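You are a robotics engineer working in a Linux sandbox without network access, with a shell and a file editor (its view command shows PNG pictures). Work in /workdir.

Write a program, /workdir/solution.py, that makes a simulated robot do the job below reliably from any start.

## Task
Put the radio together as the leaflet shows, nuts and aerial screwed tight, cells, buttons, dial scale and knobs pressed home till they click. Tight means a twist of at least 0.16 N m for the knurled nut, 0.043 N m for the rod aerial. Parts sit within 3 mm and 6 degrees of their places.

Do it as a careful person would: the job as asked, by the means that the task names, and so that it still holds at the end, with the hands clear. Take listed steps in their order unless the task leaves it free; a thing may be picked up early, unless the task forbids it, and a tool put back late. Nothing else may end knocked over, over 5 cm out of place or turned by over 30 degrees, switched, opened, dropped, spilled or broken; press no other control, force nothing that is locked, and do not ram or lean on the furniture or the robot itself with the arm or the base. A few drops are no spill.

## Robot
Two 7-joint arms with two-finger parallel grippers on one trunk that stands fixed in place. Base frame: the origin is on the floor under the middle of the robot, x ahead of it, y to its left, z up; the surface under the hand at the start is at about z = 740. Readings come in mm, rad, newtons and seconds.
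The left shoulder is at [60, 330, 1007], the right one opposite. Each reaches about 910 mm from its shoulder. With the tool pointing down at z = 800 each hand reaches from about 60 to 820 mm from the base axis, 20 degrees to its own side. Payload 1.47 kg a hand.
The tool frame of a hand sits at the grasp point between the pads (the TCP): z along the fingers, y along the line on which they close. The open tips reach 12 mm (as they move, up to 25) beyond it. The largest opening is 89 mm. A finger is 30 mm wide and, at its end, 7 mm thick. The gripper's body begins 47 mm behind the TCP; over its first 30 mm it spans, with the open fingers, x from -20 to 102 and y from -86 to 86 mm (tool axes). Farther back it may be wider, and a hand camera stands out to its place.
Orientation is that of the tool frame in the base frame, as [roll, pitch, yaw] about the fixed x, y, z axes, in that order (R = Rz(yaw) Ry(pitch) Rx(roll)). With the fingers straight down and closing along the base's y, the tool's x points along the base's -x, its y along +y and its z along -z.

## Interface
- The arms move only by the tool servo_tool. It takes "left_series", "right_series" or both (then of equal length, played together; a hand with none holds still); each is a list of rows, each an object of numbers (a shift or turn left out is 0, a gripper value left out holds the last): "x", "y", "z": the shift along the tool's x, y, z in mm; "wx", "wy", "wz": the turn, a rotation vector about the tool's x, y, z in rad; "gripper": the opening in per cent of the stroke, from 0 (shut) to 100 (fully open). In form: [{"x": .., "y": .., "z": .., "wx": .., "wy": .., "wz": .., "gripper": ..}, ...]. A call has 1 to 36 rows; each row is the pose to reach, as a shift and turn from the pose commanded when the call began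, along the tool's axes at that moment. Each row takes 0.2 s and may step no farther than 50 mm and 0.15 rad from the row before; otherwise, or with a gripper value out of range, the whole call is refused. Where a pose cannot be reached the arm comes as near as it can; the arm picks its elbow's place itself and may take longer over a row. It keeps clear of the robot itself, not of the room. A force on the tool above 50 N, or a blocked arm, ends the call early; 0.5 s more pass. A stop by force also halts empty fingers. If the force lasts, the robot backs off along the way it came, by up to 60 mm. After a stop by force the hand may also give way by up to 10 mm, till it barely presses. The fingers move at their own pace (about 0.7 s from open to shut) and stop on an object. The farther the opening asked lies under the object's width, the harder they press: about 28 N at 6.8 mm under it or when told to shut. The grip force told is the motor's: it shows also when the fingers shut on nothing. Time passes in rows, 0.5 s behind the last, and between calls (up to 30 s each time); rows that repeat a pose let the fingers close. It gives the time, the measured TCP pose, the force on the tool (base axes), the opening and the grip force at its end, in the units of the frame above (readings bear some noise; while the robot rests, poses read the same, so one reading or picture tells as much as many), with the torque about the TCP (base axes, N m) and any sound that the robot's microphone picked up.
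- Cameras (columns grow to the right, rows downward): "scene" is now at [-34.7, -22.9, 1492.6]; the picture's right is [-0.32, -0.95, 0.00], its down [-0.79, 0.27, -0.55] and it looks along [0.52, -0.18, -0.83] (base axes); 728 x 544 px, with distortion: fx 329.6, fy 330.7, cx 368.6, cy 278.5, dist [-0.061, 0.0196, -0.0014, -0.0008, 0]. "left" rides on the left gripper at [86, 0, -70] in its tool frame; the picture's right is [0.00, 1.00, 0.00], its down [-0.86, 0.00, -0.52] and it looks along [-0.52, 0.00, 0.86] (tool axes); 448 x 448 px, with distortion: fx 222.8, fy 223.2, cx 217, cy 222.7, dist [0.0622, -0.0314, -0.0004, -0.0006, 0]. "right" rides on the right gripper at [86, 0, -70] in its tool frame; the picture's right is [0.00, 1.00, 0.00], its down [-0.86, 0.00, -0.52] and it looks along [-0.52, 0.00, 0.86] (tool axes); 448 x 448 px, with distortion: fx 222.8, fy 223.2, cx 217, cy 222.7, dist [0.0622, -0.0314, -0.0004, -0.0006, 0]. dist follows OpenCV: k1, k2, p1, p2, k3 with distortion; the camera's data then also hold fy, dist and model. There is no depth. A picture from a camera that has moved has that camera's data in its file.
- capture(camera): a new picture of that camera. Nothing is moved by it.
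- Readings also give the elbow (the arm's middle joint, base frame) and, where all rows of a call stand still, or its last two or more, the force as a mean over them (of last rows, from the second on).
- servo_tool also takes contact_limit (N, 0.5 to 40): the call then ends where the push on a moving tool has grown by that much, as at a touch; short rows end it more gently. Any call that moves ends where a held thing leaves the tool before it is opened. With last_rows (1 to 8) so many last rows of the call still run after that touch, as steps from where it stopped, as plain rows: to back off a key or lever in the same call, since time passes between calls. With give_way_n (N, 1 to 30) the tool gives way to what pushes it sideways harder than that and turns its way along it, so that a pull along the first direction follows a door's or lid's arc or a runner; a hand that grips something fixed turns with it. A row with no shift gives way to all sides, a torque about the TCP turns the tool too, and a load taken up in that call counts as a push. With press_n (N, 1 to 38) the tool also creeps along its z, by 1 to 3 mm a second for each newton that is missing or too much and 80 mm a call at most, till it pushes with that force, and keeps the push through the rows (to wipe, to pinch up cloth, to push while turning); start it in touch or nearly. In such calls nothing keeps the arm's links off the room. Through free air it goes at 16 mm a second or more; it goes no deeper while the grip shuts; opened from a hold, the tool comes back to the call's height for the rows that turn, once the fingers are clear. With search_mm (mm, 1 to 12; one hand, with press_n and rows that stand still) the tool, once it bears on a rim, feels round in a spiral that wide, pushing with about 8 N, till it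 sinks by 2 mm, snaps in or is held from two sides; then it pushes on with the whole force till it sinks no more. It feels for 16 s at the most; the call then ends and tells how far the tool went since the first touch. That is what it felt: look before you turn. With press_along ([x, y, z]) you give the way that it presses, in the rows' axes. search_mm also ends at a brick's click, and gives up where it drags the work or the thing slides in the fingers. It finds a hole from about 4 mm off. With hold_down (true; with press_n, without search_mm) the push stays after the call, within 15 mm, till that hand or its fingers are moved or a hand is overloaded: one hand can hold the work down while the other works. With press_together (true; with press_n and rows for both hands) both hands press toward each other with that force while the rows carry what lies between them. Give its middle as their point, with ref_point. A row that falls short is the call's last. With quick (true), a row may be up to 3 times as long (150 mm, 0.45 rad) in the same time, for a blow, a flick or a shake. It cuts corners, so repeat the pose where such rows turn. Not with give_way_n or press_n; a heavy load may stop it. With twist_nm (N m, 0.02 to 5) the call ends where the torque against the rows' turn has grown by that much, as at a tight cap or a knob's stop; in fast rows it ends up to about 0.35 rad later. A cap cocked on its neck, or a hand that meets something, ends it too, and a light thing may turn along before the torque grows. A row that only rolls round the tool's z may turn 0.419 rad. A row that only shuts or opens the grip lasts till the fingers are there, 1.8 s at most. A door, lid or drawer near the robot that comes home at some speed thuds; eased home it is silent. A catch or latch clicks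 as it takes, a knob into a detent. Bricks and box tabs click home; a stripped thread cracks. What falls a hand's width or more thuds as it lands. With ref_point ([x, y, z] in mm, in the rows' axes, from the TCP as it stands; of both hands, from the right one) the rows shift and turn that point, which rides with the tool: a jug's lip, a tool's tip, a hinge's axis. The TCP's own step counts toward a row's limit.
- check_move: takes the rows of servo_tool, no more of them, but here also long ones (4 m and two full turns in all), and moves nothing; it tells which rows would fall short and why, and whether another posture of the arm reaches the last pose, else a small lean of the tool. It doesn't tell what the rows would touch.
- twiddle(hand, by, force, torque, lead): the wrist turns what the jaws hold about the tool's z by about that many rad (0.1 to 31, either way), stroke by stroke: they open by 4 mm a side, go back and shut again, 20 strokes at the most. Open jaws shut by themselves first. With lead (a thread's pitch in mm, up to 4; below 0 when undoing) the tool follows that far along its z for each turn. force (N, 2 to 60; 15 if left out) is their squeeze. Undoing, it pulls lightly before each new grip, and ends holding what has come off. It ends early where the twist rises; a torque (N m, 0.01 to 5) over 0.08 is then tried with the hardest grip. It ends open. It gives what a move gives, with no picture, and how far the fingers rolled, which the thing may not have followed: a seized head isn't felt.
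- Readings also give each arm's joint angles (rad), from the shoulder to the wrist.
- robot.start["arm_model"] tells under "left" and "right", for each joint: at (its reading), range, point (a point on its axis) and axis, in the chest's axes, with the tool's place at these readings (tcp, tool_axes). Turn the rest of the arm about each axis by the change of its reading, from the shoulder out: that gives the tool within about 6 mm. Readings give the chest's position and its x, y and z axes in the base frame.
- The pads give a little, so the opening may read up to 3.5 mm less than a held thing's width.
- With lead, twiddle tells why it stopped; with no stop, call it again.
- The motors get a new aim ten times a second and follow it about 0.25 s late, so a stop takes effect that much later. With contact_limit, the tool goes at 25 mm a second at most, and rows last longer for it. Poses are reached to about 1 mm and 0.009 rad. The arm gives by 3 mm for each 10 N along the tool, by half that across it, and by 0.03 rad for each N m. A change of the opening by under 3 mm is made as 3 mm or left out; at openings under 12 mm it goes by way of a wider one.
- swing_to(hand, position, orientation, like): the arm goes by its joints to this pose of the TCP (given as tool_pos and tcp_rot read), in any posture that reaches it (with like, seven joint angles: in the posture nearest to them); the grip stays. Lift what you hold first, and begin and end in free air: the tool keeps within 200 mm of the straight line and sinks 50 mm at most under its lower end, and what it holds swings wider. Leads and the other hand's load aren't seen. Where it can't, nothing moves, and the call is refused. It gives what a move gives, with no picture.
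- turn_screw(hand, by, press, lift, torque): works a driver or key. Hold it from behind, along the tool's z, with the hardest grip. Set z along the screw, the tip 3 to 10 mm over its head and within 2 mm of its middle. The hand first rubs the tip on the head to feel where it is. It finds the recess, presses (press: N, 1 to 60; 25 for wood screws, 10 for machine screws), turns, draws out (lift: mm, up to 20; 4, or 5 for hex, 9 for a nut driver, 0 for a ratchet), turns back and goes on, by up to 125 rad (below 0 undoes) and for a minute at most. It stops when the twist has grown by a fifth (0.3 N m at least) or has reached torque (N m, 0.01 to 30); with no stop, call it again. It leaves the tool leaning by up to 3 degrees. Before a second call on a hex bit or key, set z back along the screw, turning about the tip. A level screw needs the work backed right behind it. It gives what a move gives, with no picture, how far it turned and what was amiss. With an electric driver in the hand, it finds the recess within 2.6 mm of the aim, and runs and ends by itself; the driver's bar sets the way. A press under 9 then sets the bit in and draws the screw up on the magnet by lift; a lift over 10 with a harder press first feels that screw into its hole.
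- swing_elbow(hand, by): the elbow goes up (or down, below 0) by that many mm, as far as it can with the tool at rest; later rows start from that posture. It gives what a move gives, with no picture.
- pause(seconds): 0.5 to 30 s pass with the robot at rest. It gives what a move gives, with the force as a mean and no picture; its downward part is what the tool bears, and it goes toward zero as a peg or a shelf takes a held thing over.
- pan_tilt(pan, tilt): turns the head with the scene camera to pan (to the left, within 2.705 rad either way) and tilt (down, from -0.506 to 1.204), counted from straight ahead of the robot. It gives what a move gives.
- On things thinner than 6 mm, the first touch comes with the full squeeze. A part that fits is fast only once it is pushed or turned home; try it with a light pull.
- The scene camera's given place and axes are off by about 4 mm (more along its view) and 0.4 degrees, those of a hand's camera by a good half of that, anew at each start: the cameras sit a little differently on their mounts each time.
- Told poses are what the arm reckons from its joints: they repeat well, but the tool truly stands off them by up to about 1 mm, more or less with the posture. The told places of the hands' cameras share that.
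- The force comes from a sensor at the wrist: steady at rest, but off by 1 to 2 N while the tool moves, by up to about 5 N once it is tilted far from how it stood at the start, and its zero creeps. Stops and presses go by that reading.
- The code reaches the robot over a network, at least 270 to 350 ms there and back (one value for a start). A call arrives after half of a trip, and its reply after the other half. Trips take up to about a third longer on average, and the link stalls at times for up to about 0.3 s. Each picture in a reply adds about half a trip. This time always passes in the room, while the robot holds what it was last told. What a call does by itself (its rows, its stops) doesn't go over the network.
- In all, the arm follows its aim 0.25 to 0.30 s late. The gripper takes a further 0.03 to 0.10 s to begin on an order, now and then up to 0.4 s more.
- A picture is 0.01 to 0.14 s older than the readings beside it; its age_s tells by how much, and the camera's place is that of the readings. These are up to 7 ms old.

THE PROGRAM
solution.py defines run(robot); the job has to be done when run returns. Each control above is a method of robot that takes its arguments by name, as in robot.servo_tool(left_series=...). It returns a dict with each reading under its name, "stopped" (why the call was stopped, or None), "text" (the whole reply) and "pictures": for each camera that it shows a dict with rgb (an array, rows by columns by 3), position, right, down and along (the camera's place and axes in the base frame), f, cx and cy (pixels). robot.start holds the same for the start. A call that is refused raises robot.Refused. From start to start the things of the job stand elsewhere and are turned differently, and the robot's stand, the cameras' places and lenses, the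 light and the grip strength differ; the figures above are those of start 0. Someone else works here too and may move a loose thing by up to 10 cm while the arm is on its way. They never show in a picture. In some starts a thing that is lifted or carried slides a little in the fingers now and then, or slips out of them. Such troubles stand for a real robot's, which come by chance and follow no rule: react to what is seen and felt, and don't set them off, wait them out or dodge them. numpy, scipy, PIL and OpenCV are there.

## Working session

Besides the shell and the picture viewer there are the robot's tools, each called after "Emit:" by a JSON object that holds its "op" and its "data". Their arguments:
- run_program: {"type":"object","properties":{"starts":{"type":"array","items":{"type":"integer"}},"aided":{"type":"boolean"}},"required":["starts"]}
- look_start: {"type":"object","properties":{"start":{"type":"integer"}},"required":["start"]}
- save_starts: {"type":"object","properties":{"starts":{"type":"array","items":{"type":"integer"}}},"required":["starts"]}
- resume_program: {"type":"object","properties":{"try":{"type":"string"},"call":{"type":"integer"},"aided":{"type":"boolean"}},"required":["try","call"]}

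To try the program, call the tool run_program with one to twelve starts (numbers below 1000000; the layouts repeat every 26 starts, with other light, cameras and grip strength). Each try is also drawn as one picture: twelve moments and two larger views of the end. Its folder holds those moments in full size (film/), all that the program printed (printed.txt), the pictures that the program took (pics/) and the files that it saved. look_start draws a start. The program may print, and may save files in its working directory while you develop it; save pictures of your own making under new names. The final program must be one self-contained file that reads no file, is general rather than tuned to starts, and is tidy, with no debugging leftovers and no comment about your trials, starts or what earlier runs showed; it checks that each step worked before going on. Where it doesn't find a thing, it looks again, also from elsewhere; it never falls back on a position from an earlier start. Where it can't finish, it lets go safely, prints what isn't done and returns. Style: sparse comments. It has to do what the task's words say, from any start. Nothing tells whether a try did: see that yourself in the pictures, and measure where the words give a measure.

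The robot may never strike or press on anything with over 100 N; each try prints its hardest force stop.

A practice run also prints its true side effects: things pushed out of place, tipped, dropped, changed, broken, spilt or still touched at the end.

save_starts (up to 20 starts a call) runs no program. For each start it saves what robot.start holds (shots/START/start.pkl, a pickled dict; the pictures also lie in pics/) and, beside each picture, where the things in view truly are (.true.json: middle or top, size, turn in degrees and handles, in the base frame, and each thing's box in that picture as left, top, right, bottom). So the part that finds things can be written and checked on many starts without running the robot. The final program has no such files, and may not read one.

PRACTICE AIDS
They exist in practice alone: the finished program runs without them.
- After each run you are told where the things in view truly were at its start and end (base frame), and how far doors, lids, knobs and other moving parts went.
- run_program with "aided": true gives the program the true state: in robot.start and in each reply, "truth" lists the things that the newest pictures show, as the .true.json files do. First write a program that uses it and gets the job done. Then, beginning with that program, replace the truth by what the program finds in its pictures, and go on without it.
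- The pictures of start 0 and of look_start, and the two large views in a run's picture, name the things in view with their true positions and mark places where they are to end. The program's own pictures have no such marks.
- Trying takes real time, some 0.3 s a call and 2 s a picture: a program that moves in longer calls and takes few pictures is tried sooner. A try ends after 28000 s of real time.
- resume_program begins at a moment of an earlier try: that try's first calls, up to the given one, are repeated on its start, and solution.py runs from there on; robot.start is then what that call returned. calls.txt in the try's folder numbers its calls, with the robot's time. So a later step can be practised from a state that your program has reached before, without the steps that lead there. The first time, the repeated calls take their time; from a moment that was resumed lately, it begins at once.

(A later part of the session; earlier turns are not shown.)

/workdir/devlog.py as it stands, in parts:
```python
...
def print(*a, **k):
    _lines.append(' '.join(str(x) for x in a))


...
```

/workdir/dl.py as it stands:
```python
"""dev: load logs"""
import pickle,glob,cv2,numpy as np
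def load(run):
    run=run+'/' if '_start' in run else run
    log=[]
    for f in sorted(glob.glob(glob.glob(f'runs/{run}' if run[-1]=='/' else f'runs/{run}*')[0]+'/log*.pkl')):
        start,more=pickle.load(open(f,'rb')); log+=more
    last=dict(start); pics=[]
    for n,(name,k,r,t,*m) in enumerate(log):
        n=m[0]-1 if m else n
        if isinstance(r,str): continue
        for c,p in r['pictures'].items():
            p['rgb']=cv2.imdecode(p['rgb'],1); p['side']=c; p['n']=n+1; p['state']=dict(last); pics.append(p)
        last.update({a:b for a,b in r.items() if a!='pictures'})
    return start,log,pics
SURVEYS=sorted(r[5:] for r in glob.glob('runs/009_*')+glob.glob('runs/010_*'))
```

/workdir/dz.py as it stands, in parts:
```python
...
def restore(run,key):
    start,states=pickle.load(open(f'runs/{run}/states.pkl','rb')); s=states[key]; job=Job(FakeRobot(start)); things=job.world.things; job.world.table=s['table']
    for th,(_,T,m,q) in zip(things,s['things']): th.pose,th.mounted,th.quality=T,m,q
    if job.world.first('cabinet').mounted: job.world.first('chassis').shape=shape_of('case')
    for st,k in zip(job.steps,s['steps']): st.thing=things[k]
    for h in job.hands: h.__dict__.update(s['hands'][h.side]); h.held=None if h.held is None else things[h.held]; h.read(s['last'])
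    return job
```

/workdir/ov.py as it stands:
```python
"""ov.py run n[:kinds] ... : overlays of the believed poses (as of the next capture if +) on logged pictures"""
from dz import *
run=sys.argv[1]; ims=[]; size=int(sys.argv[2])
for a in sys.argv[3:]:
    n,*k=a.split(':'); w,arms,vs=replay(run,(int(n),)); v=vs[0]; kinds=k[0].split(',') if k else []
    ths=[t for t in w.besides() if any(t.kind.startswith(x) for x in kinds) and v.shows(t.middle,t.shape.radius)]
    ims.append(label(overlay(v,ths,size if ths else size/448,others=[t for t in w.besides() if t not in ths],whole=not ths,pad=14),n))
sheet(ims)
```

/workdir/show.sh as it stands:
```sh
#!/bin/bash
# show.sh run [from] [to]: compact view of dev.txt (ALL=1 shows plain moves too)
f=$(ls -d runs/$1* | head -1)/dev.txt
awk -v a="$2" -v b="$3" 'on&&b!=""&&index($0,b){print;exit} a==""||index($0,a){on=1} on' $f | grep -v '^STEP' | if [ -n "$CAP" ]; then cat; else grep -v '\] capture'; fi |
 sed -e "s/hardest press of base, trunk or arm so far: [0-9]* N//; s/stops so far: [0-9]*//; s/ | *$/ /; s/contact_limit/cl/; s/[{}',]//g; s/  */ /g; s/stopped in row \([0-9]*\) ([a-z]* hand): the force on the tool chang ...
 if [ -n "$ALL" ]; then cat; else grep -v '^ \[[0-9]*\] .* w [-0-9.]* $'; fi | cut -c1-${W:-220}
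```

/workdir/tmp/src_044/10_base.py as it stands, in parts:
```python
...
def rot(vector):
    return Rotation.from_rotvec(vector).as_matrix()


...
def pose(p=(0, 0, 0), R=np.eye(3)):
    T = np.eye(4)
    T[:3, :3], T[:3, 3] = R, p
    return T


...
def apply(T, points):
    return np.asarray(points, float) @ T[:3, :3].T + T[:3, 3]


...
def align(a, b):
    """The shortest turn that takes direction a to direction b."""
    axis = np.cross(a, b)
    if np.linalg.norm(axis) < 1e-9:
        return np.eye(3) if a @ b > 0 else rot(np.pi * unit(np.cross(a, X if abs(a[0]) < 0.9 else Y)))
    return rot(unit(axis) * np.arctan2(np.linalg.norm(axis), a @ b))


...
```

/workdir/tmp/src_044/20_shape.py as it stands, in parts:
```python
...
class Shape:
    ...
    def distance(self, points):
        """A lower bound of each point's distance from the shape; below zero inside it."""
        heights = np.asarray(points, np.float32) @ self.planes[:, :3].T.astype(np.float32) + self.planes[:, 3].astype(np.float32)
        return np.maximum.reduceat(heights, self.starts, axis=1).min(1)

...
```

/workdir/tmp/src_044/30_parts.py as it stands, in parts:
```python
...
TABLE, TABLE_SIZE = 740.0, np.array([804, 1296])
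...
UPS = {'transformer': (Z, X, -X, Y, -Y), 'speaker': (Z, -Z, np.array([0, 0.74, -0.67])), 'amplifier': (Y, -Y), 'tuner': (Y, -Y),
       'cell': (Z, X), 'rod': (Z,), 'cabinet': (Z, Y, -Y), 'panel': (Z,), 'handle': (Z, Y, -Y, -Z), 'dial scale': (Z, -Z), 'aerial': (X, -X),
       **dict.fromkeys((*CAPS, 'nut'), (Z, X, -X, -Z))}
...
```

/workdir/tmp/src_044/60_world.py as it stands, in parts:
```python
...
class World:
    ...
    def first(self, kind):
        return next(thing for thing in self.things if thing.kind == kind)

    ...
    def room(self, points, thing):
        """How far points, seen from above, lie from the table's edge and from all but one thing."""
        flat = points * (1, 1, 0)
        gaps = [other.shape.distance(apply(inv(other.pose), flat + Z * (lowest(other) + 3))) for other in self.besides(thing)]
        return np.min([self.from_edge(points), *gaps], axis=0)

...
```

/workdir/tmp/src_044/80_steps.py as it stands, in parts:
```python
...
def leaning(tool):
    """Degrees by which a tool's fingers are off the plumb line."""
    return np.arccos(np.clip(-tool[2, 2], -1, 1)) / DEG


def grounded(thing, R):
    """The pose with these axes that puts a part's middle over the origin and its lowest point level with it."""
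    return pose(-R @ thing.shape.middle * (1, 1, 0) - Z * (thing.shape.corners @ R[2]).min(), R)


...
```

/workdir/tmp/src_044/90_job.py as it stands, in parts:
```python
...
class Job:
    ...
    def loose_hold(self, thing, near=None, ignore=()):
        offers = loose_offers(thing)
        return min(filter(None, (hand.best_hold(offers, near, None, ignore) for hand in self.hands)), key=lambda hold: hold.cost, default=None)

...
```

Emit:
{"op": "run_program", "data": {"starts": [89,92,93,95,96,97,98,99,103]}}

```text
start 89: the program ran to its end; ended at 1796 s after 842 calls; force stops 0; side effects: none; picture: runs/044_start89/film.png
truly, at the start (base frame, mm): radio chassis middle [608.0, -351.0, 796.0], turned 66.0 degrees; transformer middle [339.0, 0.0, 751.0], turned -53.0 degrees; square speaker middle [691.0, 173.0, 750.0], turned -99.0 degrees; amplifier board middle [699.0, -20.0, 783.0], turned -90.0 degrees; tuner board middle [700.0, -96.0, 778.0], turned -90.0 degrees; ferrite rod middle [338.0, 130.0, 746.0], turned -44.0 degrees; radio cabinet middle [753.0, -603.0, 784.0], turned 124.0 degrees; control panel middle [561.0, -611.0, 750.0], turned 58.0 degrees; carrying handle middle [395.0, -331.0, 758.0], turned -45.0 degrees; radio cell middle [524.0, -49.0, 761.0], turned 20.0 degrees; radio cell middle [639.0, -145.0, 761.0], turned -73.0 degrees; radio cell middle [412.0, -86.0, 753.0], turned 107.0 degrees; knurled nut middle [770.0, 29.0, 746.0], turned -67.0 degrees; knurled nut middle [555.0, -220.0, 746.0], turned -145.0 degrees; red band button middle [498.0, -235.0, 746.0], turned -10.0 degrees; yellow band button middle [784.0, -151.0, 746.0], turned -49.0 degrees
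truly, at the end (base frame, mm): radio chassis middle [610.0, -355.0, 796.0], turned 65.0 degrees; radio cabinet middle [611.0, -355.0, 790.0], turned 65.0 degrees; control panel middle [611.0, -355.0, 839.0], turned 65.0 degrees; carrying handle middle [610.0, -355.0, 856.0], turned 65.0 degrees; knurled nut middle [642.0, -287.0, 848.0], turned -143.0 degrees; knurled nut middle [578.0, -423.0, 848.0], turned -175.0 degrees; red band button middle [561.0, -391.0, 845.0], turned -39.0 degrees; yellow band button middle [572.0, -368.0, 845.0], turned 77.0 degrees; blue band button middle [584.0, -344.0, 845.0], turned -141.0 degrees; volume knob middle [432.0, 50.0, 748.0], turned 126.0 degrees; tuning knob middle [757.0, -240.0, 748.0], turned -95.0 degrees; dial scale middle [641.0, -249.0, 742.0], turned 142.0 degrees; rod aerial middle [702.0, -157.0, 802.0], turned -90.0 degrees; battery carton middle [505.0, 518.0, 748.0], turned -95.0 degrees; brown return box right front ear middle [488.0, 615.0, 741.0], turned to -0.0 degrees (shut 90.0, open 0.0)
truly, parts that move: brown return box right front ear turns from 90 (shut) to 0 (open) degrees: -0 at the start, -0 to -0 on the way, -0 at the end
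16 done; transformer: the transformer has slipped out of the right hand / dial scale: the dial scale has slipped out of the right hand / Not done: dial scale, volume knob, tuning knob, aerial ; real 2537 cpu 131 MB 452 calls 842 in calls 2336

start 92: the program ran to its end; ended at 1776 s after 779 calls; force stops 0; side effects: none; picture: runs/044_start92/film.png
truly, at the start (base frame, mm): radio chassis middle [532.0, -344.0, 796.0], turned -97.0 degrees; transformer middle [710.0, -152.0, 751.0], turned 88.0 degrees; square speaker middle [591.0, 57.0, 758.0], turned 150.0 degrees; amplifier board middle [654.0, -13.0, 783.0], turned -90.0 degrees; tuner board middle [655.0, -89.0, 778.0], turned -90.0 degrees; ferrite rod middle [789.0, 66.0, 746.0], turned -165.0 degrees; radio cabinet middle [699.0, -589.0, 784.0], turned -107.0 degrees; control panel middle [327.0, -401.0, 750.0], turned 3.0 degrees; carrying handle middle [640.0, -331.0, 758.0], turned -92.0 degrees; radio cell middle [321.0, -151.0, 753.0], turned 145.0 degrees; radio cell middle [611.0, 193.0, 753.0], turned 39.0 degrees; radio cell middle [402.0, -229.0, 753.0], turned 163.0 degrees; knurled nut middle [697.0, -269.0, 746.0], turned -16.0 degrees; knurled nut middle [620.0, -116.0, 754.0], turned 52.0 degrees; red band button middle [355.0, 140.0, 746.0], turned -90.0 degrees; yellow band button middle [702.0, -219.0, 746.0], turned -179.0 degrees
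truly, at the end (base frame, mm): radio chassis middle [526.0, -341.0, 796.0], turned -100.0 degrees; ferrite rod middle [551.0, -345.0, 797.0], turned 81.0 degrees; radio cabinet middle [526.0, -341.0, 790.0], turned -100.0 degrees; control panel middle [526.0, -341.0, 839.0], turned -100.0 degrees; carrying handle middle [526.0, -342.0, 856.0], turned -100.0 degrees; knurled nut middle [538.0, -267.0, 848.0], turned -40.0 degrees; knurled nut middle [513.0, -415.0, 848.0], turned 37.0 degrees; red band button middle [563.0, -293.0, 845.0], turned -145.0 degrees; blue band button middle [555.0, -344.0, 845.0], turned -143.0 degrees; volume knob middle [508.0, -277.0, 847.0], turned -58.0 degrees; tuning knob middle [488.0, -395.0, 847.0], turned 29.0 degrees; dial scale middle [498.0, -336.0, 850.0], turned -99.0 degrees; rod aerial middle [547.0, -389.0, 895.0], turned -110.0 degrees; battery carton middle [455.0, 518.0, 748.0], turned -95.0 degrees; brown return box right front ear middle [438.0, 615.0, 741.0], turned to -0.0 degrees (shut 90.0, open 0.0); earphone case middle [580.0, 513.0, 750.0], turned -90.0 degrees
truly, parts that move: brown return box right front ear turns from 90 (shut) to 0 (open) degrees: -0 at the start, -0 to -0 on the way, -0 at the end
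20 done;  ; real 2828 cpu 87 MB 451 calls 779 in calls 2650

start 93: the program ran to its end; ended at 1556 s after 698 calls; force stops 0; side effects: none; picture: runs/044_start93/film.png
truly, at the start (base frame, mm): radio chassis middle [424.0, -381.0, 796.0], turned -154.0 degrees; transformer middle [675.0, 19.0, 759.0], turned -67.0 degrees; square speaker middle [706.0, -20.0, 756.0], turned -164.0 degrees; amplifier board middle [654.0, -63.0, 783.0], turned -90.0 degrees; tuner board middle [655.0, -139.0, 778.0], turned -90.0 degrees; ferrite rod middle [387.0, 93.0, 746.0], turned 22.0 degrees; radio cabinet middle [659.0, -558.0, 784.0], turned -80.0 degrees; control panel middle [474.0, -625.0, 750.0], turned -140.0 degrees; carrying handle middle [636.0, -374.0, 758.0], turned -130.0 degrees; radio cell middle [552.0, 99.0, 753.0], turned 60.0 degrees; radio cell middle [702.0, -248.0, 753.0], turned 156.0 degrees; radio cell middle [459.0, -29.0, 761.0], turned 85.0 degrees; knurled nut middle [616.0, -75.0, 754.0], turned 141.0 degrees; knurled nut middle [358.0, -120.0, 746.0], turned 66.0 degrees; red band button middle [566.0, 32.0, 754.0], turned -58.0 degrees; yellow band button middle [503.0, -7.0, 754.0], turned 75.0 degrees
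truly, at the end (base frame, mm): radio chassis middle [426.0, -379.0, 796.0], turned -156.0 degrees; square speaker middle [451.0, -341.0, 780.0], turned -156.0 degrees; amplifier board middle [388.0, -387.0, 786.0], turned -156.0 degrees; tuner board middle [376.0, -365.0, 781.0], turned -156.0 degrees; radio cabinet middle [426.0, -379.0, 790.0], turned -156.0 degrees; control panel middle [426.0, -379.0, 839.0], turned -156.0 degrees; carrying handle middle [425.0, -379.0, 856.0], turned -157.0 degrees; knurled nut middle [357.0, -409.0, 848.0], turned 82.0 degrees; knurled nut middle [494.0, -349.0, 848.0], turned 3.0 degrees; red band button middle [487.0, -384.0, 845.0], turned -114.0 degrees; yellow band button middle [463.0, -394.0, 845.0], turned -29.0 degrees; blue band button middle [439.0, -404.0, 845.0], turned 126.0 degrees; volume knob middle [469.0, -329.0, 847.0], turned 43.0 degrees; tuning knob middle [359.0, -377.0, 847.0], turned 90.0 degrees; dial scale middle [414.0, -353.0, 850.0], turned -157.0 degrees; rod aerial middle [397.0, -423.0, 895.0], turned -98.0 degrees
20 done; tuner: the tuner has slipped out of the right hand / cell: the cell has slipped out of the right hand ; real 2555 cpu 70 MB 451 calls 698 in calls 2405

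start 95: the program ran to its end; ended at 1873 s after 838 calls; force stops 0; side effects: none; picture: runs/044_start95/film.png
truly, at the start (base frame, mm): radio chassis middle [357.0, -366.0, 796.0], turned -8.0 degrees; transformer middle [406.0, -64.0, 751.0], turned -4.0 degrees; square speaker middle [703.0, 40.0, 756.0], turned -169.0 degrees; amplifier board middle [662.0, -23.0, 783.0], turned -88.0 degrees; tuner board middle [666.0, -99.0, 778.0], turned -88.0 degrees; ferrite rod middle [496.0, 29.0, 754.0], turned 178.0 degrees; radio cabinet middle [638.0, -618.0, 784.0], turned 82.0 degrees; control panel middle [392.0, -533.0, 750.0], turned -142.0 degrees; carrying handle middle [641.0, -388.0, 758.0], turned 171.0 degrees; radio cell middle [521.0, -204.0, 757.0], turned 110.0 degrees; radio cell middle [556.0, 197.0, 753.0], turned -8.0 degrees; radio cell middle [491.0, -304.0, 753.0], turned -122.0 degrees; knurled nut middle [374.0, -267.0, 746.0], turned 128.0 degrees; knurled nut middle [457.0, -125.0, 750.0], turned 47.0 degrees; red band button middle [520.0, -363.0, 746.0], turned -41.0 degrees; yellow band button middle [716.0, -142.0, 748.0], turned -88.0 degrees
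truly, at the end (base frame, mm): radio chassis middle [351.0, -373.0, 796.0], turned -15.0 degrees; radio cabinet middle [351.0, -373.0, 790.0], turned -15.0 degrees; control panel middle [351.0, -373.0, 839.0], turned -16.0 degrees; carrying handle middle [352.0, -373.0, 856.0], turned 164.0 degrees; knurled nut middle [279.0, -353.0, 848.0], turned 46.0 degrees; knurled nut middle [423.0, -393.0, 848.0], turned -44.0 degrees; red band button middle [307.0, -331.0, 845.0], turned 41.0 degrees; yellow band button middle [332.0, -338.0, 845.0], turned -71.0 degrees; blue band button middle [357.0, -345.0, 845.0], turned 176.0 degrees; volume knob middle [286.0, -384.0, 847.0], turned -175.0 degrees; tuning knob middle [402.0, -416.0, 847.0], turned -157.0 degrees; dial scale middle [344.0, -400.0, 850.0], turned -16.0 degrees; rod aerial middle [402.0, -357.0, 895.0], turned -112.0 degrees; battery carton middle [455.0, 518.0, 748.0], turned -95.0 degrees; brown return box right front ear middle [438.0, 615.0, 741.0], turned to -0.0 degrees (shut 90.0, open 0.0); earphone case middle [580.0, 513.0, 750.0], turned -90.0 degrees
truly, parts that move: brown return box right front ear turns from 90 (shut) to 0 (open) degrees: -0 at the start, -0 to -0 on the way, -0 at the end
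20 done; amplifier: the amplifier has slipped out of the right hand / cell: the right hand met something over the cell / cell: the right hand cannot reach [554. 199. 822.] / rod: the rod has slipped out of the right hand / dial scale: the dial scale has slipped out of the right hand ; real 2923 cpu 118 MB 451 calls 838 in calls 2708

start 96: the program ran to its end; ended at 1601 s after 696 calls; force stops 0; side effects: none; picture: runs/044_start96/film.png
truly, at the start (base frame, mm): radio chassis middle [590.0, -322.0, 796.0], turned -89.0 degrees; transformer middle [358.0, -129.0, 751.0], turned -108.0 degrees; square speaker middle [753.0, 112.0, 756.0], turned 66.0 degrees; amplifier board middle [704.0, -13.0, 783.0], turned -90.0 degrees; tuner board middle [705.0, -89.0, 778.0], turned -90.0 degrees; ferrite rod middle [536.0, -181.0, 746.0], turned 2.0 degrees; radio cabinet middle [715.0, -612.0, 784.0], turned -48.0 degrees; control panel middle [436.0, -558.0, 750.0], turned -21.0 degrees; carrying handle middle [704.0, -369.0, 758.0], turned -109.0 degrees; radio cell middle [508.0, 15.0, 761.0], turned -128.0 degrees; radio cell middle [613.0, 218.0, 753.0], turned -37.0 degrees; radio cell middle [536.0, 95.0, 761.0], turned -4.0 degrees; knurled nut middle [386.0, -372.0, 746.0], turned -144.0 degrees; knurled nut middle [401.0, -197.0, 746.0], turned -166.0 degrees; red band button middle [765.0, -12.0, 746.0], turned -174.0 degrees; yellow band button middle [494.0, -230.0, 746.0], turned -175.0 degrees
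truly, at the end (base frame, mm): radio chassis middle [587.0, -322.0, 796.0], turned -92.0 degrees; square speaker middle [563.0, -284.0, 780.0], turned 178.0 degrees; amplifier board middle [577.0, -361.0, 786.0], turned -92.0 degrees; radio cabinet middle [587.0, -323.0, 790.0], turned -93.0 degrees; control panel middle [587.0, -322.0, 839.0], turned -93.0 degrees; carrying handle middle [587.0, -323.0, 856.0], turned -92.0 degrees; knurled nut middle [590.0, -247.0, 848.0], turned 142.0 degrees; knurled nut middle [583.0, -397.0, 848.0], turned 147.0 degrees; red band button middle [618.0, -270.0, 845.0], turned 23.0 degrees; volume knob middle [561.0, -261.0, 847.0], turned -17.0 degrees; tuning knob middle [556.0, -381.0, 847.0], turned 131.0 degrees; dial scale middle [559.0, -321.0, 850.0], turned -93.0 degrees; rod aerial middle [613.0, -368.0, 895.0], turned -96.0 degrees; battery carton middle [505.0, 518.0, 748.0], turned -95.0 degrees; brown return box right front ear middle [488.0, 615.0, 741.0], turned to -0.0 degrees (shut 90.0, open 0.0)
truly, parts that move: brown return box right front ear turns from 90 (shut) to 0 (open) degrees: -0 at the start, -0 to -0 on the way, -0 at the end
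20 done; transformer: the transformer has slipped out of the right hand / nut: the fingers found 0.0 mm, not the nut ; real 2593 cpu 82 MB 453 calls 696 in calls 2425

start 97: the program ran to its end; ended at 1537 s after 651 calls; force stops 0; side effects: none; picture: runs/044_start97/film.png
truly, at the start (base frame, mm): radio chassis middle [516.0, -303.0, 796.0], turned 83.0 degrees; transformer middle [478.0, 182.0, 751.0], turned -86.0 degrees; square speaker middle [724.0, 101.0, 750.0], turned -80.0 degrees; amplifier board middle [654.0, -13.0, 783.0], turned -90.0 degrees; tuner board middle [655.0, -89.0, 778.0], turned -90.0 degrees; ferrite rod middle [735.0, -5.0, 746.0], turned 108.0 degrees; radio cabinet middle [768.0, -562.0, 784.0], turned -146.0 degrees; control panel middle [451.0, -625.0, 750.0], turned 177.0 degrees; carrying handle middle [393.0, -352.0, 758.0], turned 62.0 degrees; radio cell middle [464.0, -167.0, 761.0], turned -87.0 degrees; radio cell middle [353.0, -150.0, 753.0], turned -103.0 degrees; radio cell middle [376.0, -110.0, 753.0], turned 113.0 degrees; knurled nut middle [685.0, 174.0, 746.0], turned 160.0 degrees; knurled nut middle [735.0, -258.0, 746.0], turned -6.0 degrees; red band button middle [607.0, -171.0, 754.0], turned -167.0 degrees; yellow band button middle [492.0, -106.0, 754.0], turned -49.0 degrees
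truly, at the end (base frame, mm): radio chassis middle [517.0, -306.0, 796.0], turned 81.0 degrees; radio cabinet middle [518.0, -306.0, 790.0], turned 81.0 degrees; control panel middle [518.0, -306.0, 839.0], turned 81.0 degrees; carrying handle middle [517.0, -305.0, 856.0], turned 81.0 degrees; knurled nut middle [529.0, -232.0, 848.0], turned 94.0 degrees; knurled nut middle [506.0, -380.0, 848.0], turned -49.0 degrees; red band button middle [481.0, -355.0, 845.0], turned 178.0 degrees; yellow band button middle [485.0, -330.0, 845.0], turned -81.0 degrees; blue band button middle [489.0, -304.0, 845.0], turned 89.0 degrees; volume knob middle [536.0, -370.0, 847.0], turned 59.0 degrees; tuning knob middle [554.0, -251.0, 847.0], turned 20.0 degrees; dial scale middle [545.0, -310.0, 850.0], turned 81.0 degrees; rod aerial middle [496.0, -258.0, 895.0], turned -78.0 degrees; battery carton middle [455.0, 518.0, 748.0], turned -95.0 degrees; brown return box right front ear middle [438.0, 615.0, 741.0], turned to -0.0 degrees (shut 90.0, open 0.0); earphone case middle [580.0, 513.0, 750.0], turned -90.0 degrees
truly, parts that move: brown return box right front ear turns from 90 (shut) to 0 (open) degrees: -0 at the start, -0 to -0 on the way, -0 at the end
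20 done;  ; real 2568 cpu 72 MB 450 calls 651 in calls 2410

start 98: the program ran to its end; ended at 1938 s after 854 calls; force stops 0; side effects: none; picture: runs/044_start98/film.png
truly, at the start (base frame, mm): radio chassis middle [439.0, -325.0, 796.0], turned 38.0 degrees; transformer middle [366.0, -11.0, 751.0], turned -158.0 degrees; square speaker middle [541.0, -171.0, 758.0], turned -164.0 degrees; amplifier board middle [654.0, -13.0, 783.0], turned -90.0 degrees; tuner board middle [655.0, -89.0, 778.0], turned -90.0 degrees; ferrite rod middle [476.0, 106.0, 754.0], turned -68.0 degrees; radio cabinet middle [642.0, -558.0, 784.0], turned -173.0 degrees; control panel middle [431.0, -566.0, 750.0], turned 72.0 degrees; carrying handle middle [647.0, -275.0, 758.0], turned -87.0 degrees; radio cell middle [559.0, 200.0, 753.0], turned 12.0 degrees; radio cell middle [374.0, -175.0, 753.0], turned -120.0 degrees; radio cell middle [697.0, -299.0, 753.0], turned -120.0 degrees; knurled nut middle [390.0, 72.0, 746.0], turned -141.0 degrees; knurled nut middle [376.0, -66.0, 746.0], turned 165.0 degrees; red band button middle [415.0, -84.0, 746.0], turned 164.0 degrees; yellow band button middle [711.0, -100.0, 746.0], turned -105.0 degrees
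truly, at the end (base frame, mm): radio chassis middle [437.0, -330.0, 796.0], turned 37.0 degrees; radio cabinet middle [437.0, -330.0, 790.0], turned 37.0 degrees; control panel middle [437.0, -330.0, 839.0], turned 37.0 degrees; carrying handle middle [437.0, -330.0, 856.0], turned -143.0 degrees; knurled nut middle [497.0, -285.0, 848.0], turned 169.0 degrees; knurled nut middle [377.0, -375.0, 848.0], turned 97.0 degrees; red band button middle [377.0, -339.0, 845.0], turned 67.0 degrees; yellow band button middle [397.0, -324.0, 845.0], turned 47.0 degrees; blue band button middle [418.0, -308.0, 845.0], turned -103.0 degrees; volume knob middle [406.0, -389.0, 847.0], turned -68.0 degrees; tuning knob middle [502.0, -317.0, 847.0], turned 47.0 degrees; dial scale middle [454.0, -353.0, 850.0], turned 37.0 degrees; rod aerial middle [455.0, -281.0, 895.0], turned -94.0 degrees; battery carton middle [455.0, 518.0, 748.0], turned -95.0 degrees; brown return box right front ear middle [438.0, 615.0, 741.0], turned to -0.0 degrees (shut 90.0, open 0.0); earphone case middle [580.0, 513.0, 750.0], turned -90.0 degrees
truly, parts that move: brown return box right front ear turns from 90 (shut) to 0 (open) degrees: -0 at the start, -0 to -0 on the way, -0 at the end
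20 done; cabinet: the cabinet does not go in / cabinet: the cabinet does not go in ; real 3170 cpu 92 MB 449 calls 854 in calls 2993

start 99: the program ran to its end; ended at 1750 s after 763 calls; force stops 0; side effects: none; picture: runs/044_start99/film.png
truly, at the start (base frame, mm): radio chassis middle [490.0, -260.0, 796.0], turned 179.0 degrees; transformer middle [702.0, -76.0, 755.0], turned -146.0 degrees; square speaker middle [369.0, -89.0, 750.0], turned -161.0 degrees; amplifier board middle [654.0, -13.0, 783.0], turned -90.0 degrees; tuner board middle [655.0, -89.0, 778.0], turned -90.0 degrees; ferrite rod middle [822.0, 122.0, 746.0], turned -176.0 degrees; radio cabinet middle [670.0, -639.0, 784.0], turned -72.0 degrees; control panel middle [432.0, -587.0, 750.0], turned 5.0 degrees; carrying handle middle [626.0, -321.0, 758.0], turned -88.0 degrees; radio cell middle [363.0, -4.0, 753.0], turned -83.0 degrees; radio cell middle [589.0, 212.0, 753.0], turned 94.0 degrees; radio cell middle [490.0, -385.0, 753.0], turned -174.0 degrees; knurled nut middle [638.0, 109.0, 754.0], turned -55.0 degrees; knurled nut middle [390.0, -394.0, 746.0], turned 103.0 degrees; red band button middle [634.0, 68.0, 754.0], turned 21.0 degrees; yellow band button middle [364.0, -187.0, 746.0], turned 80.0 degrees
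truly, at the end (base frame, mm): radio chassis middle [491.0, -258.0, 796.0], turned 178.0 degrees; radio cabinet middle [490.0, -258.0, 790.0], turned 178.0 degrees; control panel middle [490.0, -258.0, 839.0], turned 178.0 degrees; carrying handle middle [490.0, -259.0, 856.0], turned -2.0 degrees; knurled nut middle [416.0, -256.0, 848.0], turned -91.0 degrees; knurled nut middle [566.0, -261.0, 848.0], turned 98.0 degrees; red band button middle [543.0, -289.0, 845.0], turned 123.0 degrees; yellow band button middle [517.0, -288.0, 845.0], turned -102.0 degrees; blue band button middle [491.0, -288.0, 845.0], turned 59.0 degrees; volume knob middle [551.0, -233.0, 847.0], turned -35.0 degrees; tuning knob middle [431.0, -228.0, 847.0], turned -172.0 degrees; dial scale middle [491.0, -230.0, 850.0], turned 178.0 degrees; rod aerial middle [445.0, -286.0, 895.0], turned -95.0 degrees; battery carton middle [455.0, 518.0, 748.0], turned -95.0 degrees; brown return box right front ear middle [438.0, 615.0, 741.0], turned to -0.0 degrees (shut 90.0, open 0.0); earphone case middle [580.0, 513.0, 750.0], turned -90.0 degrees
truly, parts that move: brown return box right front ear turns from 90 (shut) to 0 (open) degrees: -0 at the start, -0 to -0 on the way, -0 at the end
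20 done; nut: the nut has slipped out of the right hand ; real 2720 cpu 88 MB 451 calls 763 in calls 2542

start 103: the program ran to its end; ended at 1623 s after 724 calls; force stops 0; side effects: none; picture: runs/044_start103/film.png
truly, at the start (base frame, mm): radio chassis middle [542.0, -290.0, 796.0], turned 98.0 degrees; transformer middle [551.0, 18.0, 759.0], turned 142.0 degrees; square speaker middle [832.0, 93.0, 750.0], turned -45.0 degrees; amplifier board middle [654.0, -13.0, 783.0], turned -90.0 degrees; tuner board middle [655.0, -89.0, 778.0], turned -90.0 degrees; ferrite rod middle [403.0, -251.0, 746.0], turned -41.0 degrees; radio cabinet middle [756.0, -553.0, 784.0], turned 33.0 degrees; control panel middle [466.0, -598.0, 750.0], turned 125.0 degrees; carrying handle middle [638.0, -348.0, 758.0], turned -87.0 degrees; radio cell middle [724.0, -214.0, 753.0], turned 147.0 degrees; radio cell middle [392.0, 81.0, 753.0], turned 58.0 degrees; radio cell middle [476.0, -4.0, 761.0], turned -63.0 degrees; knurled nut middle [491.0, 126.0, 750.0], turned 96.0 degrees; knurled nut middle [376.0, -330.0, 746.0], turned -69.0 degrees; red band button middle [370.0, -68.0, 746.0], turned 100.0 degrees; yellow band button middle [728.0, 121.0, 746.0], turned 160.0 degrees
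truly, at the end (base frame, mm): radio chassis middle [545.0, -292.0, 796.0], turned 96.0 degrees; radio cabinet middle [545.0, -292.0, 790.0], turned 95.0 degrees; control panel middle [545.0, -292.0, 839.0], turned 95.0 degrees; carrying handle middle [545.0, -292.0, 856.0], turned -85.0 degrees; knurled nut middle [537.0, -218.0, 848.0], turned -149.0 degrees; knurled nut middle [552.0, -367.0, 848.0], turned -69.0 degrees; red band button middle [521.0, -348.0, 845.0], turned 61.0 degrees; yellow band button middle [518.0, -322.0, 845.0], turned 105.0 degrees; blue band button middle [516.0, -296.0, 845.0], turned 81.0 degrees; volume knob middle [578.0, -349.0, 847.0], turned -68.0 degrees; tuning knob middle [567.0, -230.0, 847.0], turned -167.0 degrees; dial scale middle [573.0, -289.0, 850.0], turned 95.0 degrees; rod aerial middle [512.0, -251.0, 895.0], turned -89.0 degrees; battery carton middle [455.0, 518.0, 748.0], turned -95.0 degrees; brown return box right front ear middle [438.0, 615.0, 741.0], turned to -0.0 degrees (shut 90.0, open 0.0); earphone case middle [580.0, 513.0, 750.0], turned -90.0 degrees
truly, parts that move: brown return box right front ear turns from 90 (shut) to 0 (open) degrees: -0 at the start, -0 to -0 on the way, -0 at the end
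20 done; rod: the rod has slipped out of the right hand ; real 2645 cpu 81 MB 453 calls 724 in calls 2487
```

```bash
cd /workdir; cat runs/044_start89/printed.txt | cut -c1-400; W=150 ./show.sh 044_start89 "=== 16" | head -60
```

```text
16 done; transformer: the transformer has slipped out of the right hand / dial scale: the dial scale has slipped out of the right hand / Not done: dial scale, volume knob, tuning knob, aerial ; real 2537 cpu 131 MB 452 calls 842 in calls 2336
=== 16 dial scale at call 605
 locate dial scale True 0.79 [578.96 -48.49 758.34] moved [0.98 -0.68 -0.09] tilt 0.0 
 [618] 1384.0 swing r [634.9 -238.0 929.7] F [0.4 -2.6 -0.9] w 0.0 heard: thud | stopped (right hand): the held thing left the tool the measured one
dial scale: the dial scale has slipped out of the right hand
 locate dial scale False
 locate dial scale True 0.51 [641.06 -248.64 742.9] moved [6.69 -14.21 -7.1] tilt 0.0 
 fetch dial scale 
 locate dial scale True 0.65 [641.19 -248.63 741.9] moved [0.13 0.01 -1.] tilt 0.0 
 fetch dial scale 
 fetch dial scale ANYHOW
dial scale: no hand can get at the dial scale
 locate dial scale True 0.72 [640.83 -248.48 741.9] moved [-0.35 0.15 -8.1] tilt 0.0 
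 fetch dial scale 
 locate dial scale True 0.62 [641.17 -248.62 741.9] moved [0.34 -0.14 0.] tilt 0.0 
 fetch dial scale 
 fetch dial scale ANYHOW
dial scale: no hand can get at the dial scale
 locate dial scale True 0.71 [640.67 -248.16 741.9] moved [-0.5 0.46 -8.1] tilt 0.0 
 fetch dial scale 
 locate dial scale True 0.6 [641.29 -248.42 741.9] moved [0.62 -0.27 0.] tilt 0.0 
 fetch dial scale 
 fetch dial scale ANYHOW
dial scale: no hand can get at the dial scale
 fetch dial scale 
 locate dial scale True 0.67 [641.33 -248.51 741.9] moved [0.05 -0.23 0.] tilt 0.0 
 fetch dial scale 
 fetch dial scale ANYHOW
dial scale: no hand can get at the dial scale
 locate dial scale True 0.71 [640.97 -248.46 741.9] moved [-0.36 0.05 -8.1] tilt 0.0 
 fetch dial scale 
 locate dial scale True 0.67 [641.3 -248.55 741.9] moved [0.33 -0.09 0.] tilt 0.0 
 fetch dial scale 
 fetch dial scale ANYHOW
dial scale: no hand can get at the dial scale
 locate dial scale True 0.71 [640.82 -248.19 741.9] moved [-0.47 0.36 -8.1] tilt 0.0 
 fetch dial scale 
 locate dial scale True 0.67 [641.23 -248.52 741.9] moved [0.41 -0.34 0.] tilt 0.0 
 fetch dial scale 
 fetch dial scale ANYHOW
dial scale: no hand can get at the dial scale
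 locate dial scale True 0.71 [641.01 -248.41 741.9] moved [-0.22 0.12 -8.1] tilt 0.0 
 fetch dial scale 
 locate dial scale True 0.62 [641.27 -248.47 741.9] moved [0.26 -0.06 0.] tilt 0.0 
 fetch dial scale 
 fetch dial scale ANYHOW
dial scale: no hand can get at the dial scale
 fetch dial scale 
 locate dial scale True 0.67 [641.2 -248.51 741.9] moved [0.18 -0.2 0.] tilt 0.0 
 fetch dial scale 
 fetch dial scale ANYHOW
dial scale: no hand can get at the dial scale
 locate dial scale True 0.72 [640.94 -248.39 741.9] moved [-0.26 0.12 -8.1] tilt 0.0 
 fetch dial scale 
 locate dial scale True 0.62 [641.25 -248.52 741.9] moved [0.31 -0.13 0.] tilt 0.0 
 fetch dial scale 
 fetch dial scale ANYHOW
dial scale: no hand can get at the dial scale
 locate dial scale True 0.71 [641.12 -248.07 741.9] moved [-0.13 0.45 -8.1] tilt 0.0 
 fetch dial scale 
 locate dial scale True 0.69 [641.2 -248.61 741.9] moved [0.09 -0.54 0.] tilt 0.0 
```

```bash
cd /workdir && CAP=1 ./show.sh 044_start89 "[618]" | grep capture | head -7 | tr '\n' ' '; python3 ov.py 044_start89 448 $(CAP=1 ./show.sh 044_start89 "[618]" | grep capture | sed -n '2,5p' | tr -d '[]a-z'); W=130 ./show.sh 044_start98 "=== 8" "=== 9" | grep -v "radio \|servo" | cut -c1-110 | head -75
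```

```text
 [623] capture right  [627] capture right  [631] capture right  [635] capture right  [640] capture right  [643] capture right  [646] capture right === 8 cabinet at call 264
 locate cabinet True 0.68 [642.25 -558.12 784.] moved [-0.54 0.21 0.] tilt 0.0 
 locate cabinet True 0.83 [641.85 -558.1 784.] moved [-0.4 0.02 0.] tilt 0.0 
 load kept 0.46 [0.02 0.19 0.02 0.22 -0.41 4.25]
 load kept 0.48 [0.25 0.08 0.16 -0.44 0.54 0.4]
 at entry 0 0 [-0.39 0.1 0.33 -2.88 -1.91 -2.07]
 down 74.4 [0.33 -0.23 74.44 -0.87 -2.91 -2.07] [0.4 -0.3 0.3]
 load kept 0.46 [0.11 0.16 0.06 -1.5 0.34 -1.41]
 at entry 1.2 0 [-1.38 -0.26 0.52 -0.55 0.31 0.86]
 down 74.2 [-0.88 -0.44 74.22 1.45 0.32 0.86] [-0.2 -0.1 -0.7]
 load kept 0.47 [-0.15 0.03 -0.09 0.65 -1.3 -1.41]
 at entry -1.2 0 [1. 0.27 -0.06 -2.03 -0.34 0.36]
 down 74.4 [0.95 -0.29 74.44 -0.03 -1.33 0.35] [-0.1 -0.5 0.4]
 load kept 0.44 [0.13 0.05 0.08 0.11 -0.2 -0.81]
 at entry 0 1 [0.14 1.39 -0.13 -1.05 -1.79 3.33]
 down 74.5 [-0.42 1.29 74.47 0.95 -1.79 3.32] [-0.1 0.2 -0.6]
 load kept 0.47 [0.1 0.06 0.06 0.05 -0.53 -1.09]
 at entry 0 -1 [0.15 -0.87 -0.51 -1.89 6.73 -4.54]
 down 74.5 [-0.01 -0.24 74.49 0.11 6.72 -4.56] [0.1 0.2 -1.1]
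 load kept 0.46 [-0.14 0.01 -0.08 0.88 -1.47 -1.12]
 at entry 2.4 0 [-2.39 -0.35 -0. -4.03 4.22 3.71]
 down 74.3 [-2.26 -0.85 74.3 -2.03 0.22 3.69] [0.3 0.1 -0.6]
 load kept 0.43 [0.13 0.09 0.08 0.16 -0.74 -1.68]
 at entry -2.4 0 [2.43 -0.24 -0.91 -0.47 1.4 -1.3]
 down 74.1 [2.49 -0.12 74.09 1.72 1.39 -1.32] [-0.3 0. -0.9]
 load kept 0.44 [-0.05 0.03 -0.02 0.75 -1.3 -1.23]
 at entry 1.2 1.2 [-1.25 1.18 -0.1 -2.33 -3. -0.58]
 down 73.8 [-1.33 0.95 73.8 -0.14 -3.01 -0.59] [0.4 -0.6 -0.3]
 load kept 0.46 [-0.08 0.03 -0.04 0.4 -1.62 -1.44]
 at entry -1.2 -1.2 [1.26 -1.05 -0.88 -2.68 0.4 0.54]
 down 74.0 [1.24 -0.9 74.02 -0.51 -1.61 0.52] [-0.1 0. -0.7]
 load kept 0.40 [0.07 0.02 0.05 -0.03 -1.05 -0.25]
 at entry 1.2 -1.2 [-0.97 -1.27 -0.02 -2.13 4.67 0.88]
 down 73.8 [-1.15 -1.93 73.78 1.03 1.66 2.84] [0.4 0.3 -0.5]
 load kept 0.40 [0.02 0.04 0.02 0.28 -0.98 -1.2]
 at entry -1.2 1.2 [0.92 1.77 -0.42 -2.3 3.38 -1.65]
 down 73.6 [1.45 0.82 73.58 -0.32 1.36 -1.68] [-0.3 0.3 0.6]
cabinet: the cabinet does not go in
 load kept 0.41 [-0.07 -0.03 -0.04 0.68 -1.45 -0.48]
 load kept 0.45 [0.14 -0. 0.1 0.44 -1.09 0.18]
 at entry 0 0 [-0.56 -0.05 -0.35 -2.15 -0.41 3.16]
 down 73.3 [-0.06 -0.24 73.25 0.02 -2.42 2.13] [0.1 -0.3 0.3]
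 load kept 0.44 [-0.08 0.08 -0.05 -0.98 -1.3 -0.81]
 at entry 1.2 0 [-0.81 0.3 -0. -0.41 7.15 -4.1]
 down 73.4 [-1.11 -0.25 73.4 0.55 3.14 -5.12] [-0.4 -0.2 0.]
 load kept 0.41 [0.02 -0. 0.01 -0.21 -1.05 0.18]
 at entry -1.2 0 [1.61 0.77 -0.26 -5.91 1.43 0.35]
 down 73.7 [1.91 0.06 73.64 -3.92 0.41 0.32] [-0.2 -0.6 0.4]
 load kept 0.39 [0.18 0.04 0.12 -0.39 -0.54 -0.29]
 at entry 0 1 [-0.58 1.22 0.08 2.35 0.72 1.97]
 down 73.2 [0.13 1.43 73.18 4.33 -2.3 1.94] [-0.2 0. -0.2]
 load kept 0.43 [0.12 0.01 0.07 0.33 -0.93 -0.06]
 at entry 0 -1 [0.81 -0.83 -1.15 0.49 -2.69 2.98]
 down 73.0 [0.46 -1.52 72.95 0.49 -2.69 0.98] [-0.3 -0.6 0.]
 load kept 0.40 [0.19 0.05 0.12 -0.58 -0.05 -1.42]
 at entry 2.4 0 [-2.1 0.52 -0.75 1.14 5.11 1.94]
 down 72.8 [-2.14 -0.32 72.85 2.12 3.1 1.92] [-0.7 -0.1 0.7]
 load kept 0.39 [-0.05 0. -0.04 -0.11 -1.2 -1.07]
 at entry -2.4 0 [2.87 0.58 0.02 -2.93 3.01 -6.3]
 down 73.2 [2.54 -0.26 73.12 -2.95 1.01 -6.31] [-0.1 0.1 -1.5]
 load kept 0.25 free 0.43 [1.3 -0.42 0.26 -1.81 -61.45 10.57]
 at entry 1.2 1.2 [-1.34 0.79 0.34 -4.13 -1.15 4.7]
 down 74.3 [-0.95 0.93 74.34 -2.13 -1.14 4.54] [-0.1 0. 0.]
 load kept 0.42 [0. 0.06 -0. -0.62 -0.06 -0.97]
 at entry -1.2 -1.2 [0.8 -1.53 0.08 0.98 3.49 -3.32]
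 down 74.4 [1.04 -1.61 74.28 2.15 3.49 -1.41] [0. -0.1 -0.6]
 load kept 0.43 [0. 0.07 0. 1.08 -0.26 -1.92]
 at entry 1.2 -1.2 [-1.32 -0.9 -0.03 -0.92 -1.79 -0.62]
 down 74.1 [-1.16 -1.1 74.17 0.08 -1.8 -0.7] [0.3 -0.3 0.4]
 load kept 0.43 [0.05 0.05 0.04 0.39 0.05 -1.09]
 at entry -1.2 1.2 [0.74 1.5 -0.35 -0.21 0.84 0.53]
 down 74.3 [1.51 0.56 74.25 -0.21 1.84 2.53] [0.4 -0.5 -1.3]
cabinet: the cabinet does not go in
 locate cabinet True 0.78 [706.63 -659.51 784.11] moved [46.63 0.49 34.11] tilt 0.1 
 locate cabinet True 0.65 [706.85 -660.01 784.] moved [0.22 -0.49 -0.11] tilt 0.0 
```

View /workdir/tmp/a.png

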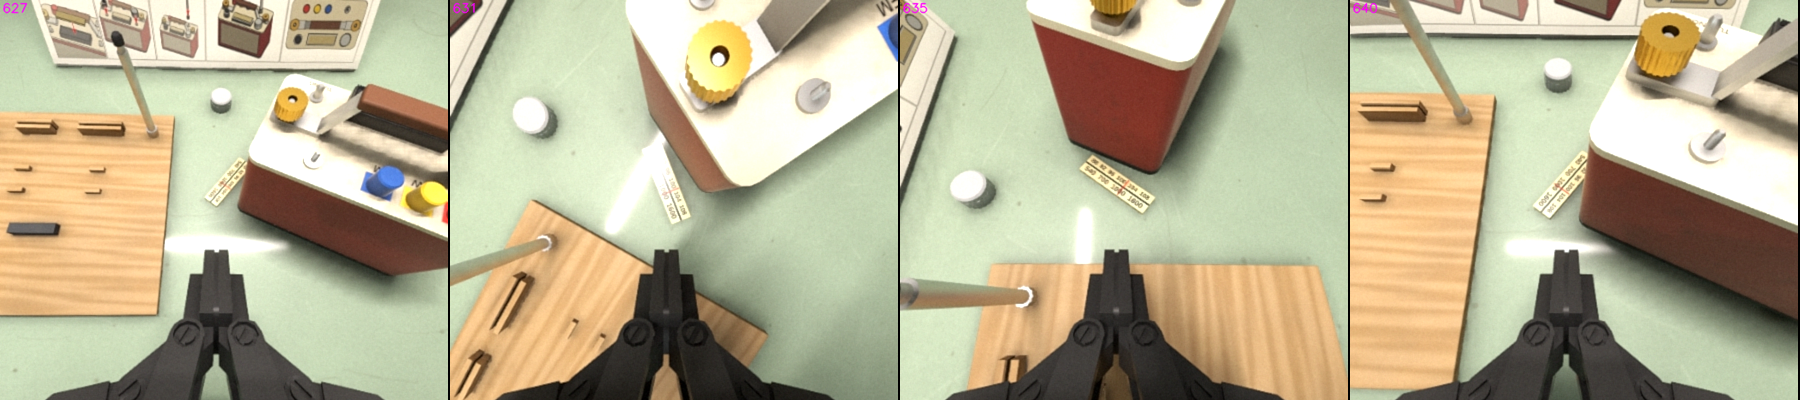

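```bash
cd /workdir && cat > g6.py <<'E'
from dz import *
job=restore('044_start89','16r2'); th=job.steps[16].thing; w=job.world
def show(h): return None if h is None else (h.hand.side,round(h.cost,1),h.width,h.opening,round(leaning(h.tool)))
print(show(job.loose_hold(th)), show(job.loose_hold(th,None,[w.first('aerial')])))
if len(sys.argv)>1:
  rng=np.random.default_rng(1)
  for idx in map(int,sys.argv[1:]):
    ok=n=0;t=time.time()
    for run in ('044_start89','044_start92','044_start95','044_start98','044_start99'):
        job=restore(run,str(idx)); w=job.world; st=job.steps[idx]; th=st.thing; ch=w.first('chassis'); w.doubt=1
        k=0
        while k<8:
            R=rot(Z*rng.uniform(0,6.3))@align(UPS[th.kind][rng.integers(len(UPS[th.kind])) if th.kind!='dial scale' else 0],Z)
            p=apply(ch.pose,np.r_[rng.uniform(-1,1,2)*(150,110),0]); p[2]=TABLE
            th.pose=pose(p)@grounded(th,R)
            pts=apply(th.pose,th.shape.face[:300])
            d=ch.shape.distance(apply(inv(ch.pose),pts+10*Z)).min()
            if not(0<d<12) or w.room(pts,th).min()<0: continue
            k+=1;n+=1; h=job.loose_hold(th); ok+=h is not None
            print('.' if h is None else 'x' if h.cost>8 else 'o',end='',flush=True)
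        print(end=' ')
    print(th.kind,ok,'/',n,round(time.time()-t))
E
python3 g6.py 16 10 12 14 18 19; for f in runs/04[024]*/dev.txt; do awk '/^=== /{k=$3;n=0} /^  load/{if(k=="cabinet"&&n++<2)printf "%s%s ", $3,($4=="free"||$4=="SLID")?">"$5:""} END{printf "| "}' $f; done
```

```text
None None
........ ..xx...x ........ x.x.x.xx ..xxxxxo dial scale 14 / 40 9
ooooxooo oxoooxox oooooooo oooooooo x.oooooo handle 39 / 40 12
.x.o.o.o .x.x.oxo x....... x..xxxoo xxooo.xo nut 23 / 40 56
...xx.x. ..xo..o. ........ ox..x... .x.ox... yellow button 12 / 40 61
0.76 0.79 | 0.74 0.72 | | 0.72 0.74 | 0.73 0.74 | 0.75 0.77 | 0.74 0.75 | 0.69 0.70 | 0.72 0.73 | 0.60 0.57 | 0.66>0.75 0.76 | 0.73 0.76 | 0.70 0.68>0.74 | 0.70 0.72 | 0.71 0.72 | 0.77 0.77 | 0.59 0.59 | 0.71 0.71 | 0.73 0.72 | 0.71 0.72 | 0.79 0.80 | 0.78 0.78 | 0.66 0.67 | 0.77 0.76 | 0.72 0.74 | 0.46 0.48 | 0.74 0.74 | Traceback (most recent call last):
  File "/workdir/g6.py", line 10, in <module>
    job=restore(run,str(idx)); w=job.world; st=job.steps[idx]; th=st.thing; ch=w.first('chassis'); w.doubt=1
  File "/workdir/dz.py", line 63, in restore
    start,states=pickle.load(open(f'runs/{run}/states.pkl','rb')); s=states[key]; job=Job(FakeRobot(start)); things=job.world.things; job.world.table=s['table']
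                                                                     ~~~~~~^^^^^
KeyError: '18'
```

```bash
cd /workdir && grep -n "^WRIST" -B22 -A4 src/*.py | cut -d- -f3- | cut -c1-200; grep -n "def tool_pose" -A4 src/*.py | cut -c1-200; grep -n "^UPS" -A4 src/*.py | cut -c1-220; grep -n "'case'\|'radio'" src/30_parts.py | cut -c1-260
```

```text
@functools.lru_cache(None)
def shape_of(kind):
    size = np.ptp(np.concatenate([points for points, _ in SOLIDS[kind]]), axis=0).max()
    return Shape(SOLIDS[kind], max(1.2, size / 60))


def fingertip(opening):
    """How far the fingers reach beyond the tool's point."""
    return np.sqrt(55 ** 2 - (opening / 2 - 9) ** 2) - 30.04


@functools.lru_cache(None)
def fingers(opening):
    pad, tip, knuckle = opening / 2, fingertip(opening), 58 + 0.32 * opening
    profiles = ((15.2, ((pad, tip), (pad + 7, tip), (pad + 7, tip - 12), (pad, tip - 12))),
                (15.6, ((pad, tip - 11), (pad + 12, tip - 11), (pad + 14, tip - 44), (pad, tip - 44))),
                (12, ((pad, tip - 42), (pad + 14, tip - 42), (pad + 28, tip - 48), (knuckle, tip - 59), (knuckle, -77), (20, -77), (min(pad, 20), -47))))
    return Shape([(np.array([(x, s * y, z) for y, z in profile for x in (-half, half)]), 'rough') for s in SIDES for half, profile in profiles], 3.0)


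src/30_parts.py:139:WRIST = Shape([(solid, 'rough') for solid in (
    np.r_[box(-20, 29, -52, 52, -47, -77), box(-21, 38, -53, 53, -77, -100)], slab(76, 106, -145, -90), disc(45, -260, -145, sides=16), box(-58, -33, -18, 18, -120, -80),
    np.array([(x, y, z) for x, z in ((102, -77), (84, -62), (72, -72), (38, -115), (38, -128), (92, -90)) for y in (-20, 20)]))], 7.0)


src/40_arm.py:21:def tool_pose(p, azimuth=0, pitch=0):
src/40_arm.py-22-    """Fingers down, the camera toward the azimuth, and the fingers pitched that way."""
src/40_arm.py-23-    return pose(p) @ turn(Z, azimuth) @ turn(Y, -pitch) @ pose(R=DOWN)
src/40_arm.py-24-
src/40_arm.py-25-
src/30_parts.py:114:UPS = {'transformer': (Z, X, -X, Y, -Y), 'speaker': (Z, -Z, np.array([0, 0.74, -0.67])), 'amplifier': (Y, -Y), 'tuner': (Y, -Y),
src/30_parts.py-115-       'cell': (Z, X), 'rod': (Z,), 'cabinet': (Z, Y, -Y), 'panel': (Z,), 'handle': (Z, Y, -Y, -Z), 'dial scale': (Z, -Z), 'aerial': (X, -X),
src/30_parts.py-116-       **dict.fromkeys((*CAPS, 'nut'), (Z, X, -X, -Z))}
src/30_parts.py-117-
src/30_parts.py-118-
91:SOLIDS['radio'] = [(slab(178, 92, 0, 112), 'rough'), (slab(156, 16, 112, 135), 'rough')]
92:SOLIDS['case'] = [*moved(pose(6 * Z), SOLIDS['cabinet']), SOLIDS['chassis'][0], *SOLIDS['chassis'][-2:]]
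```

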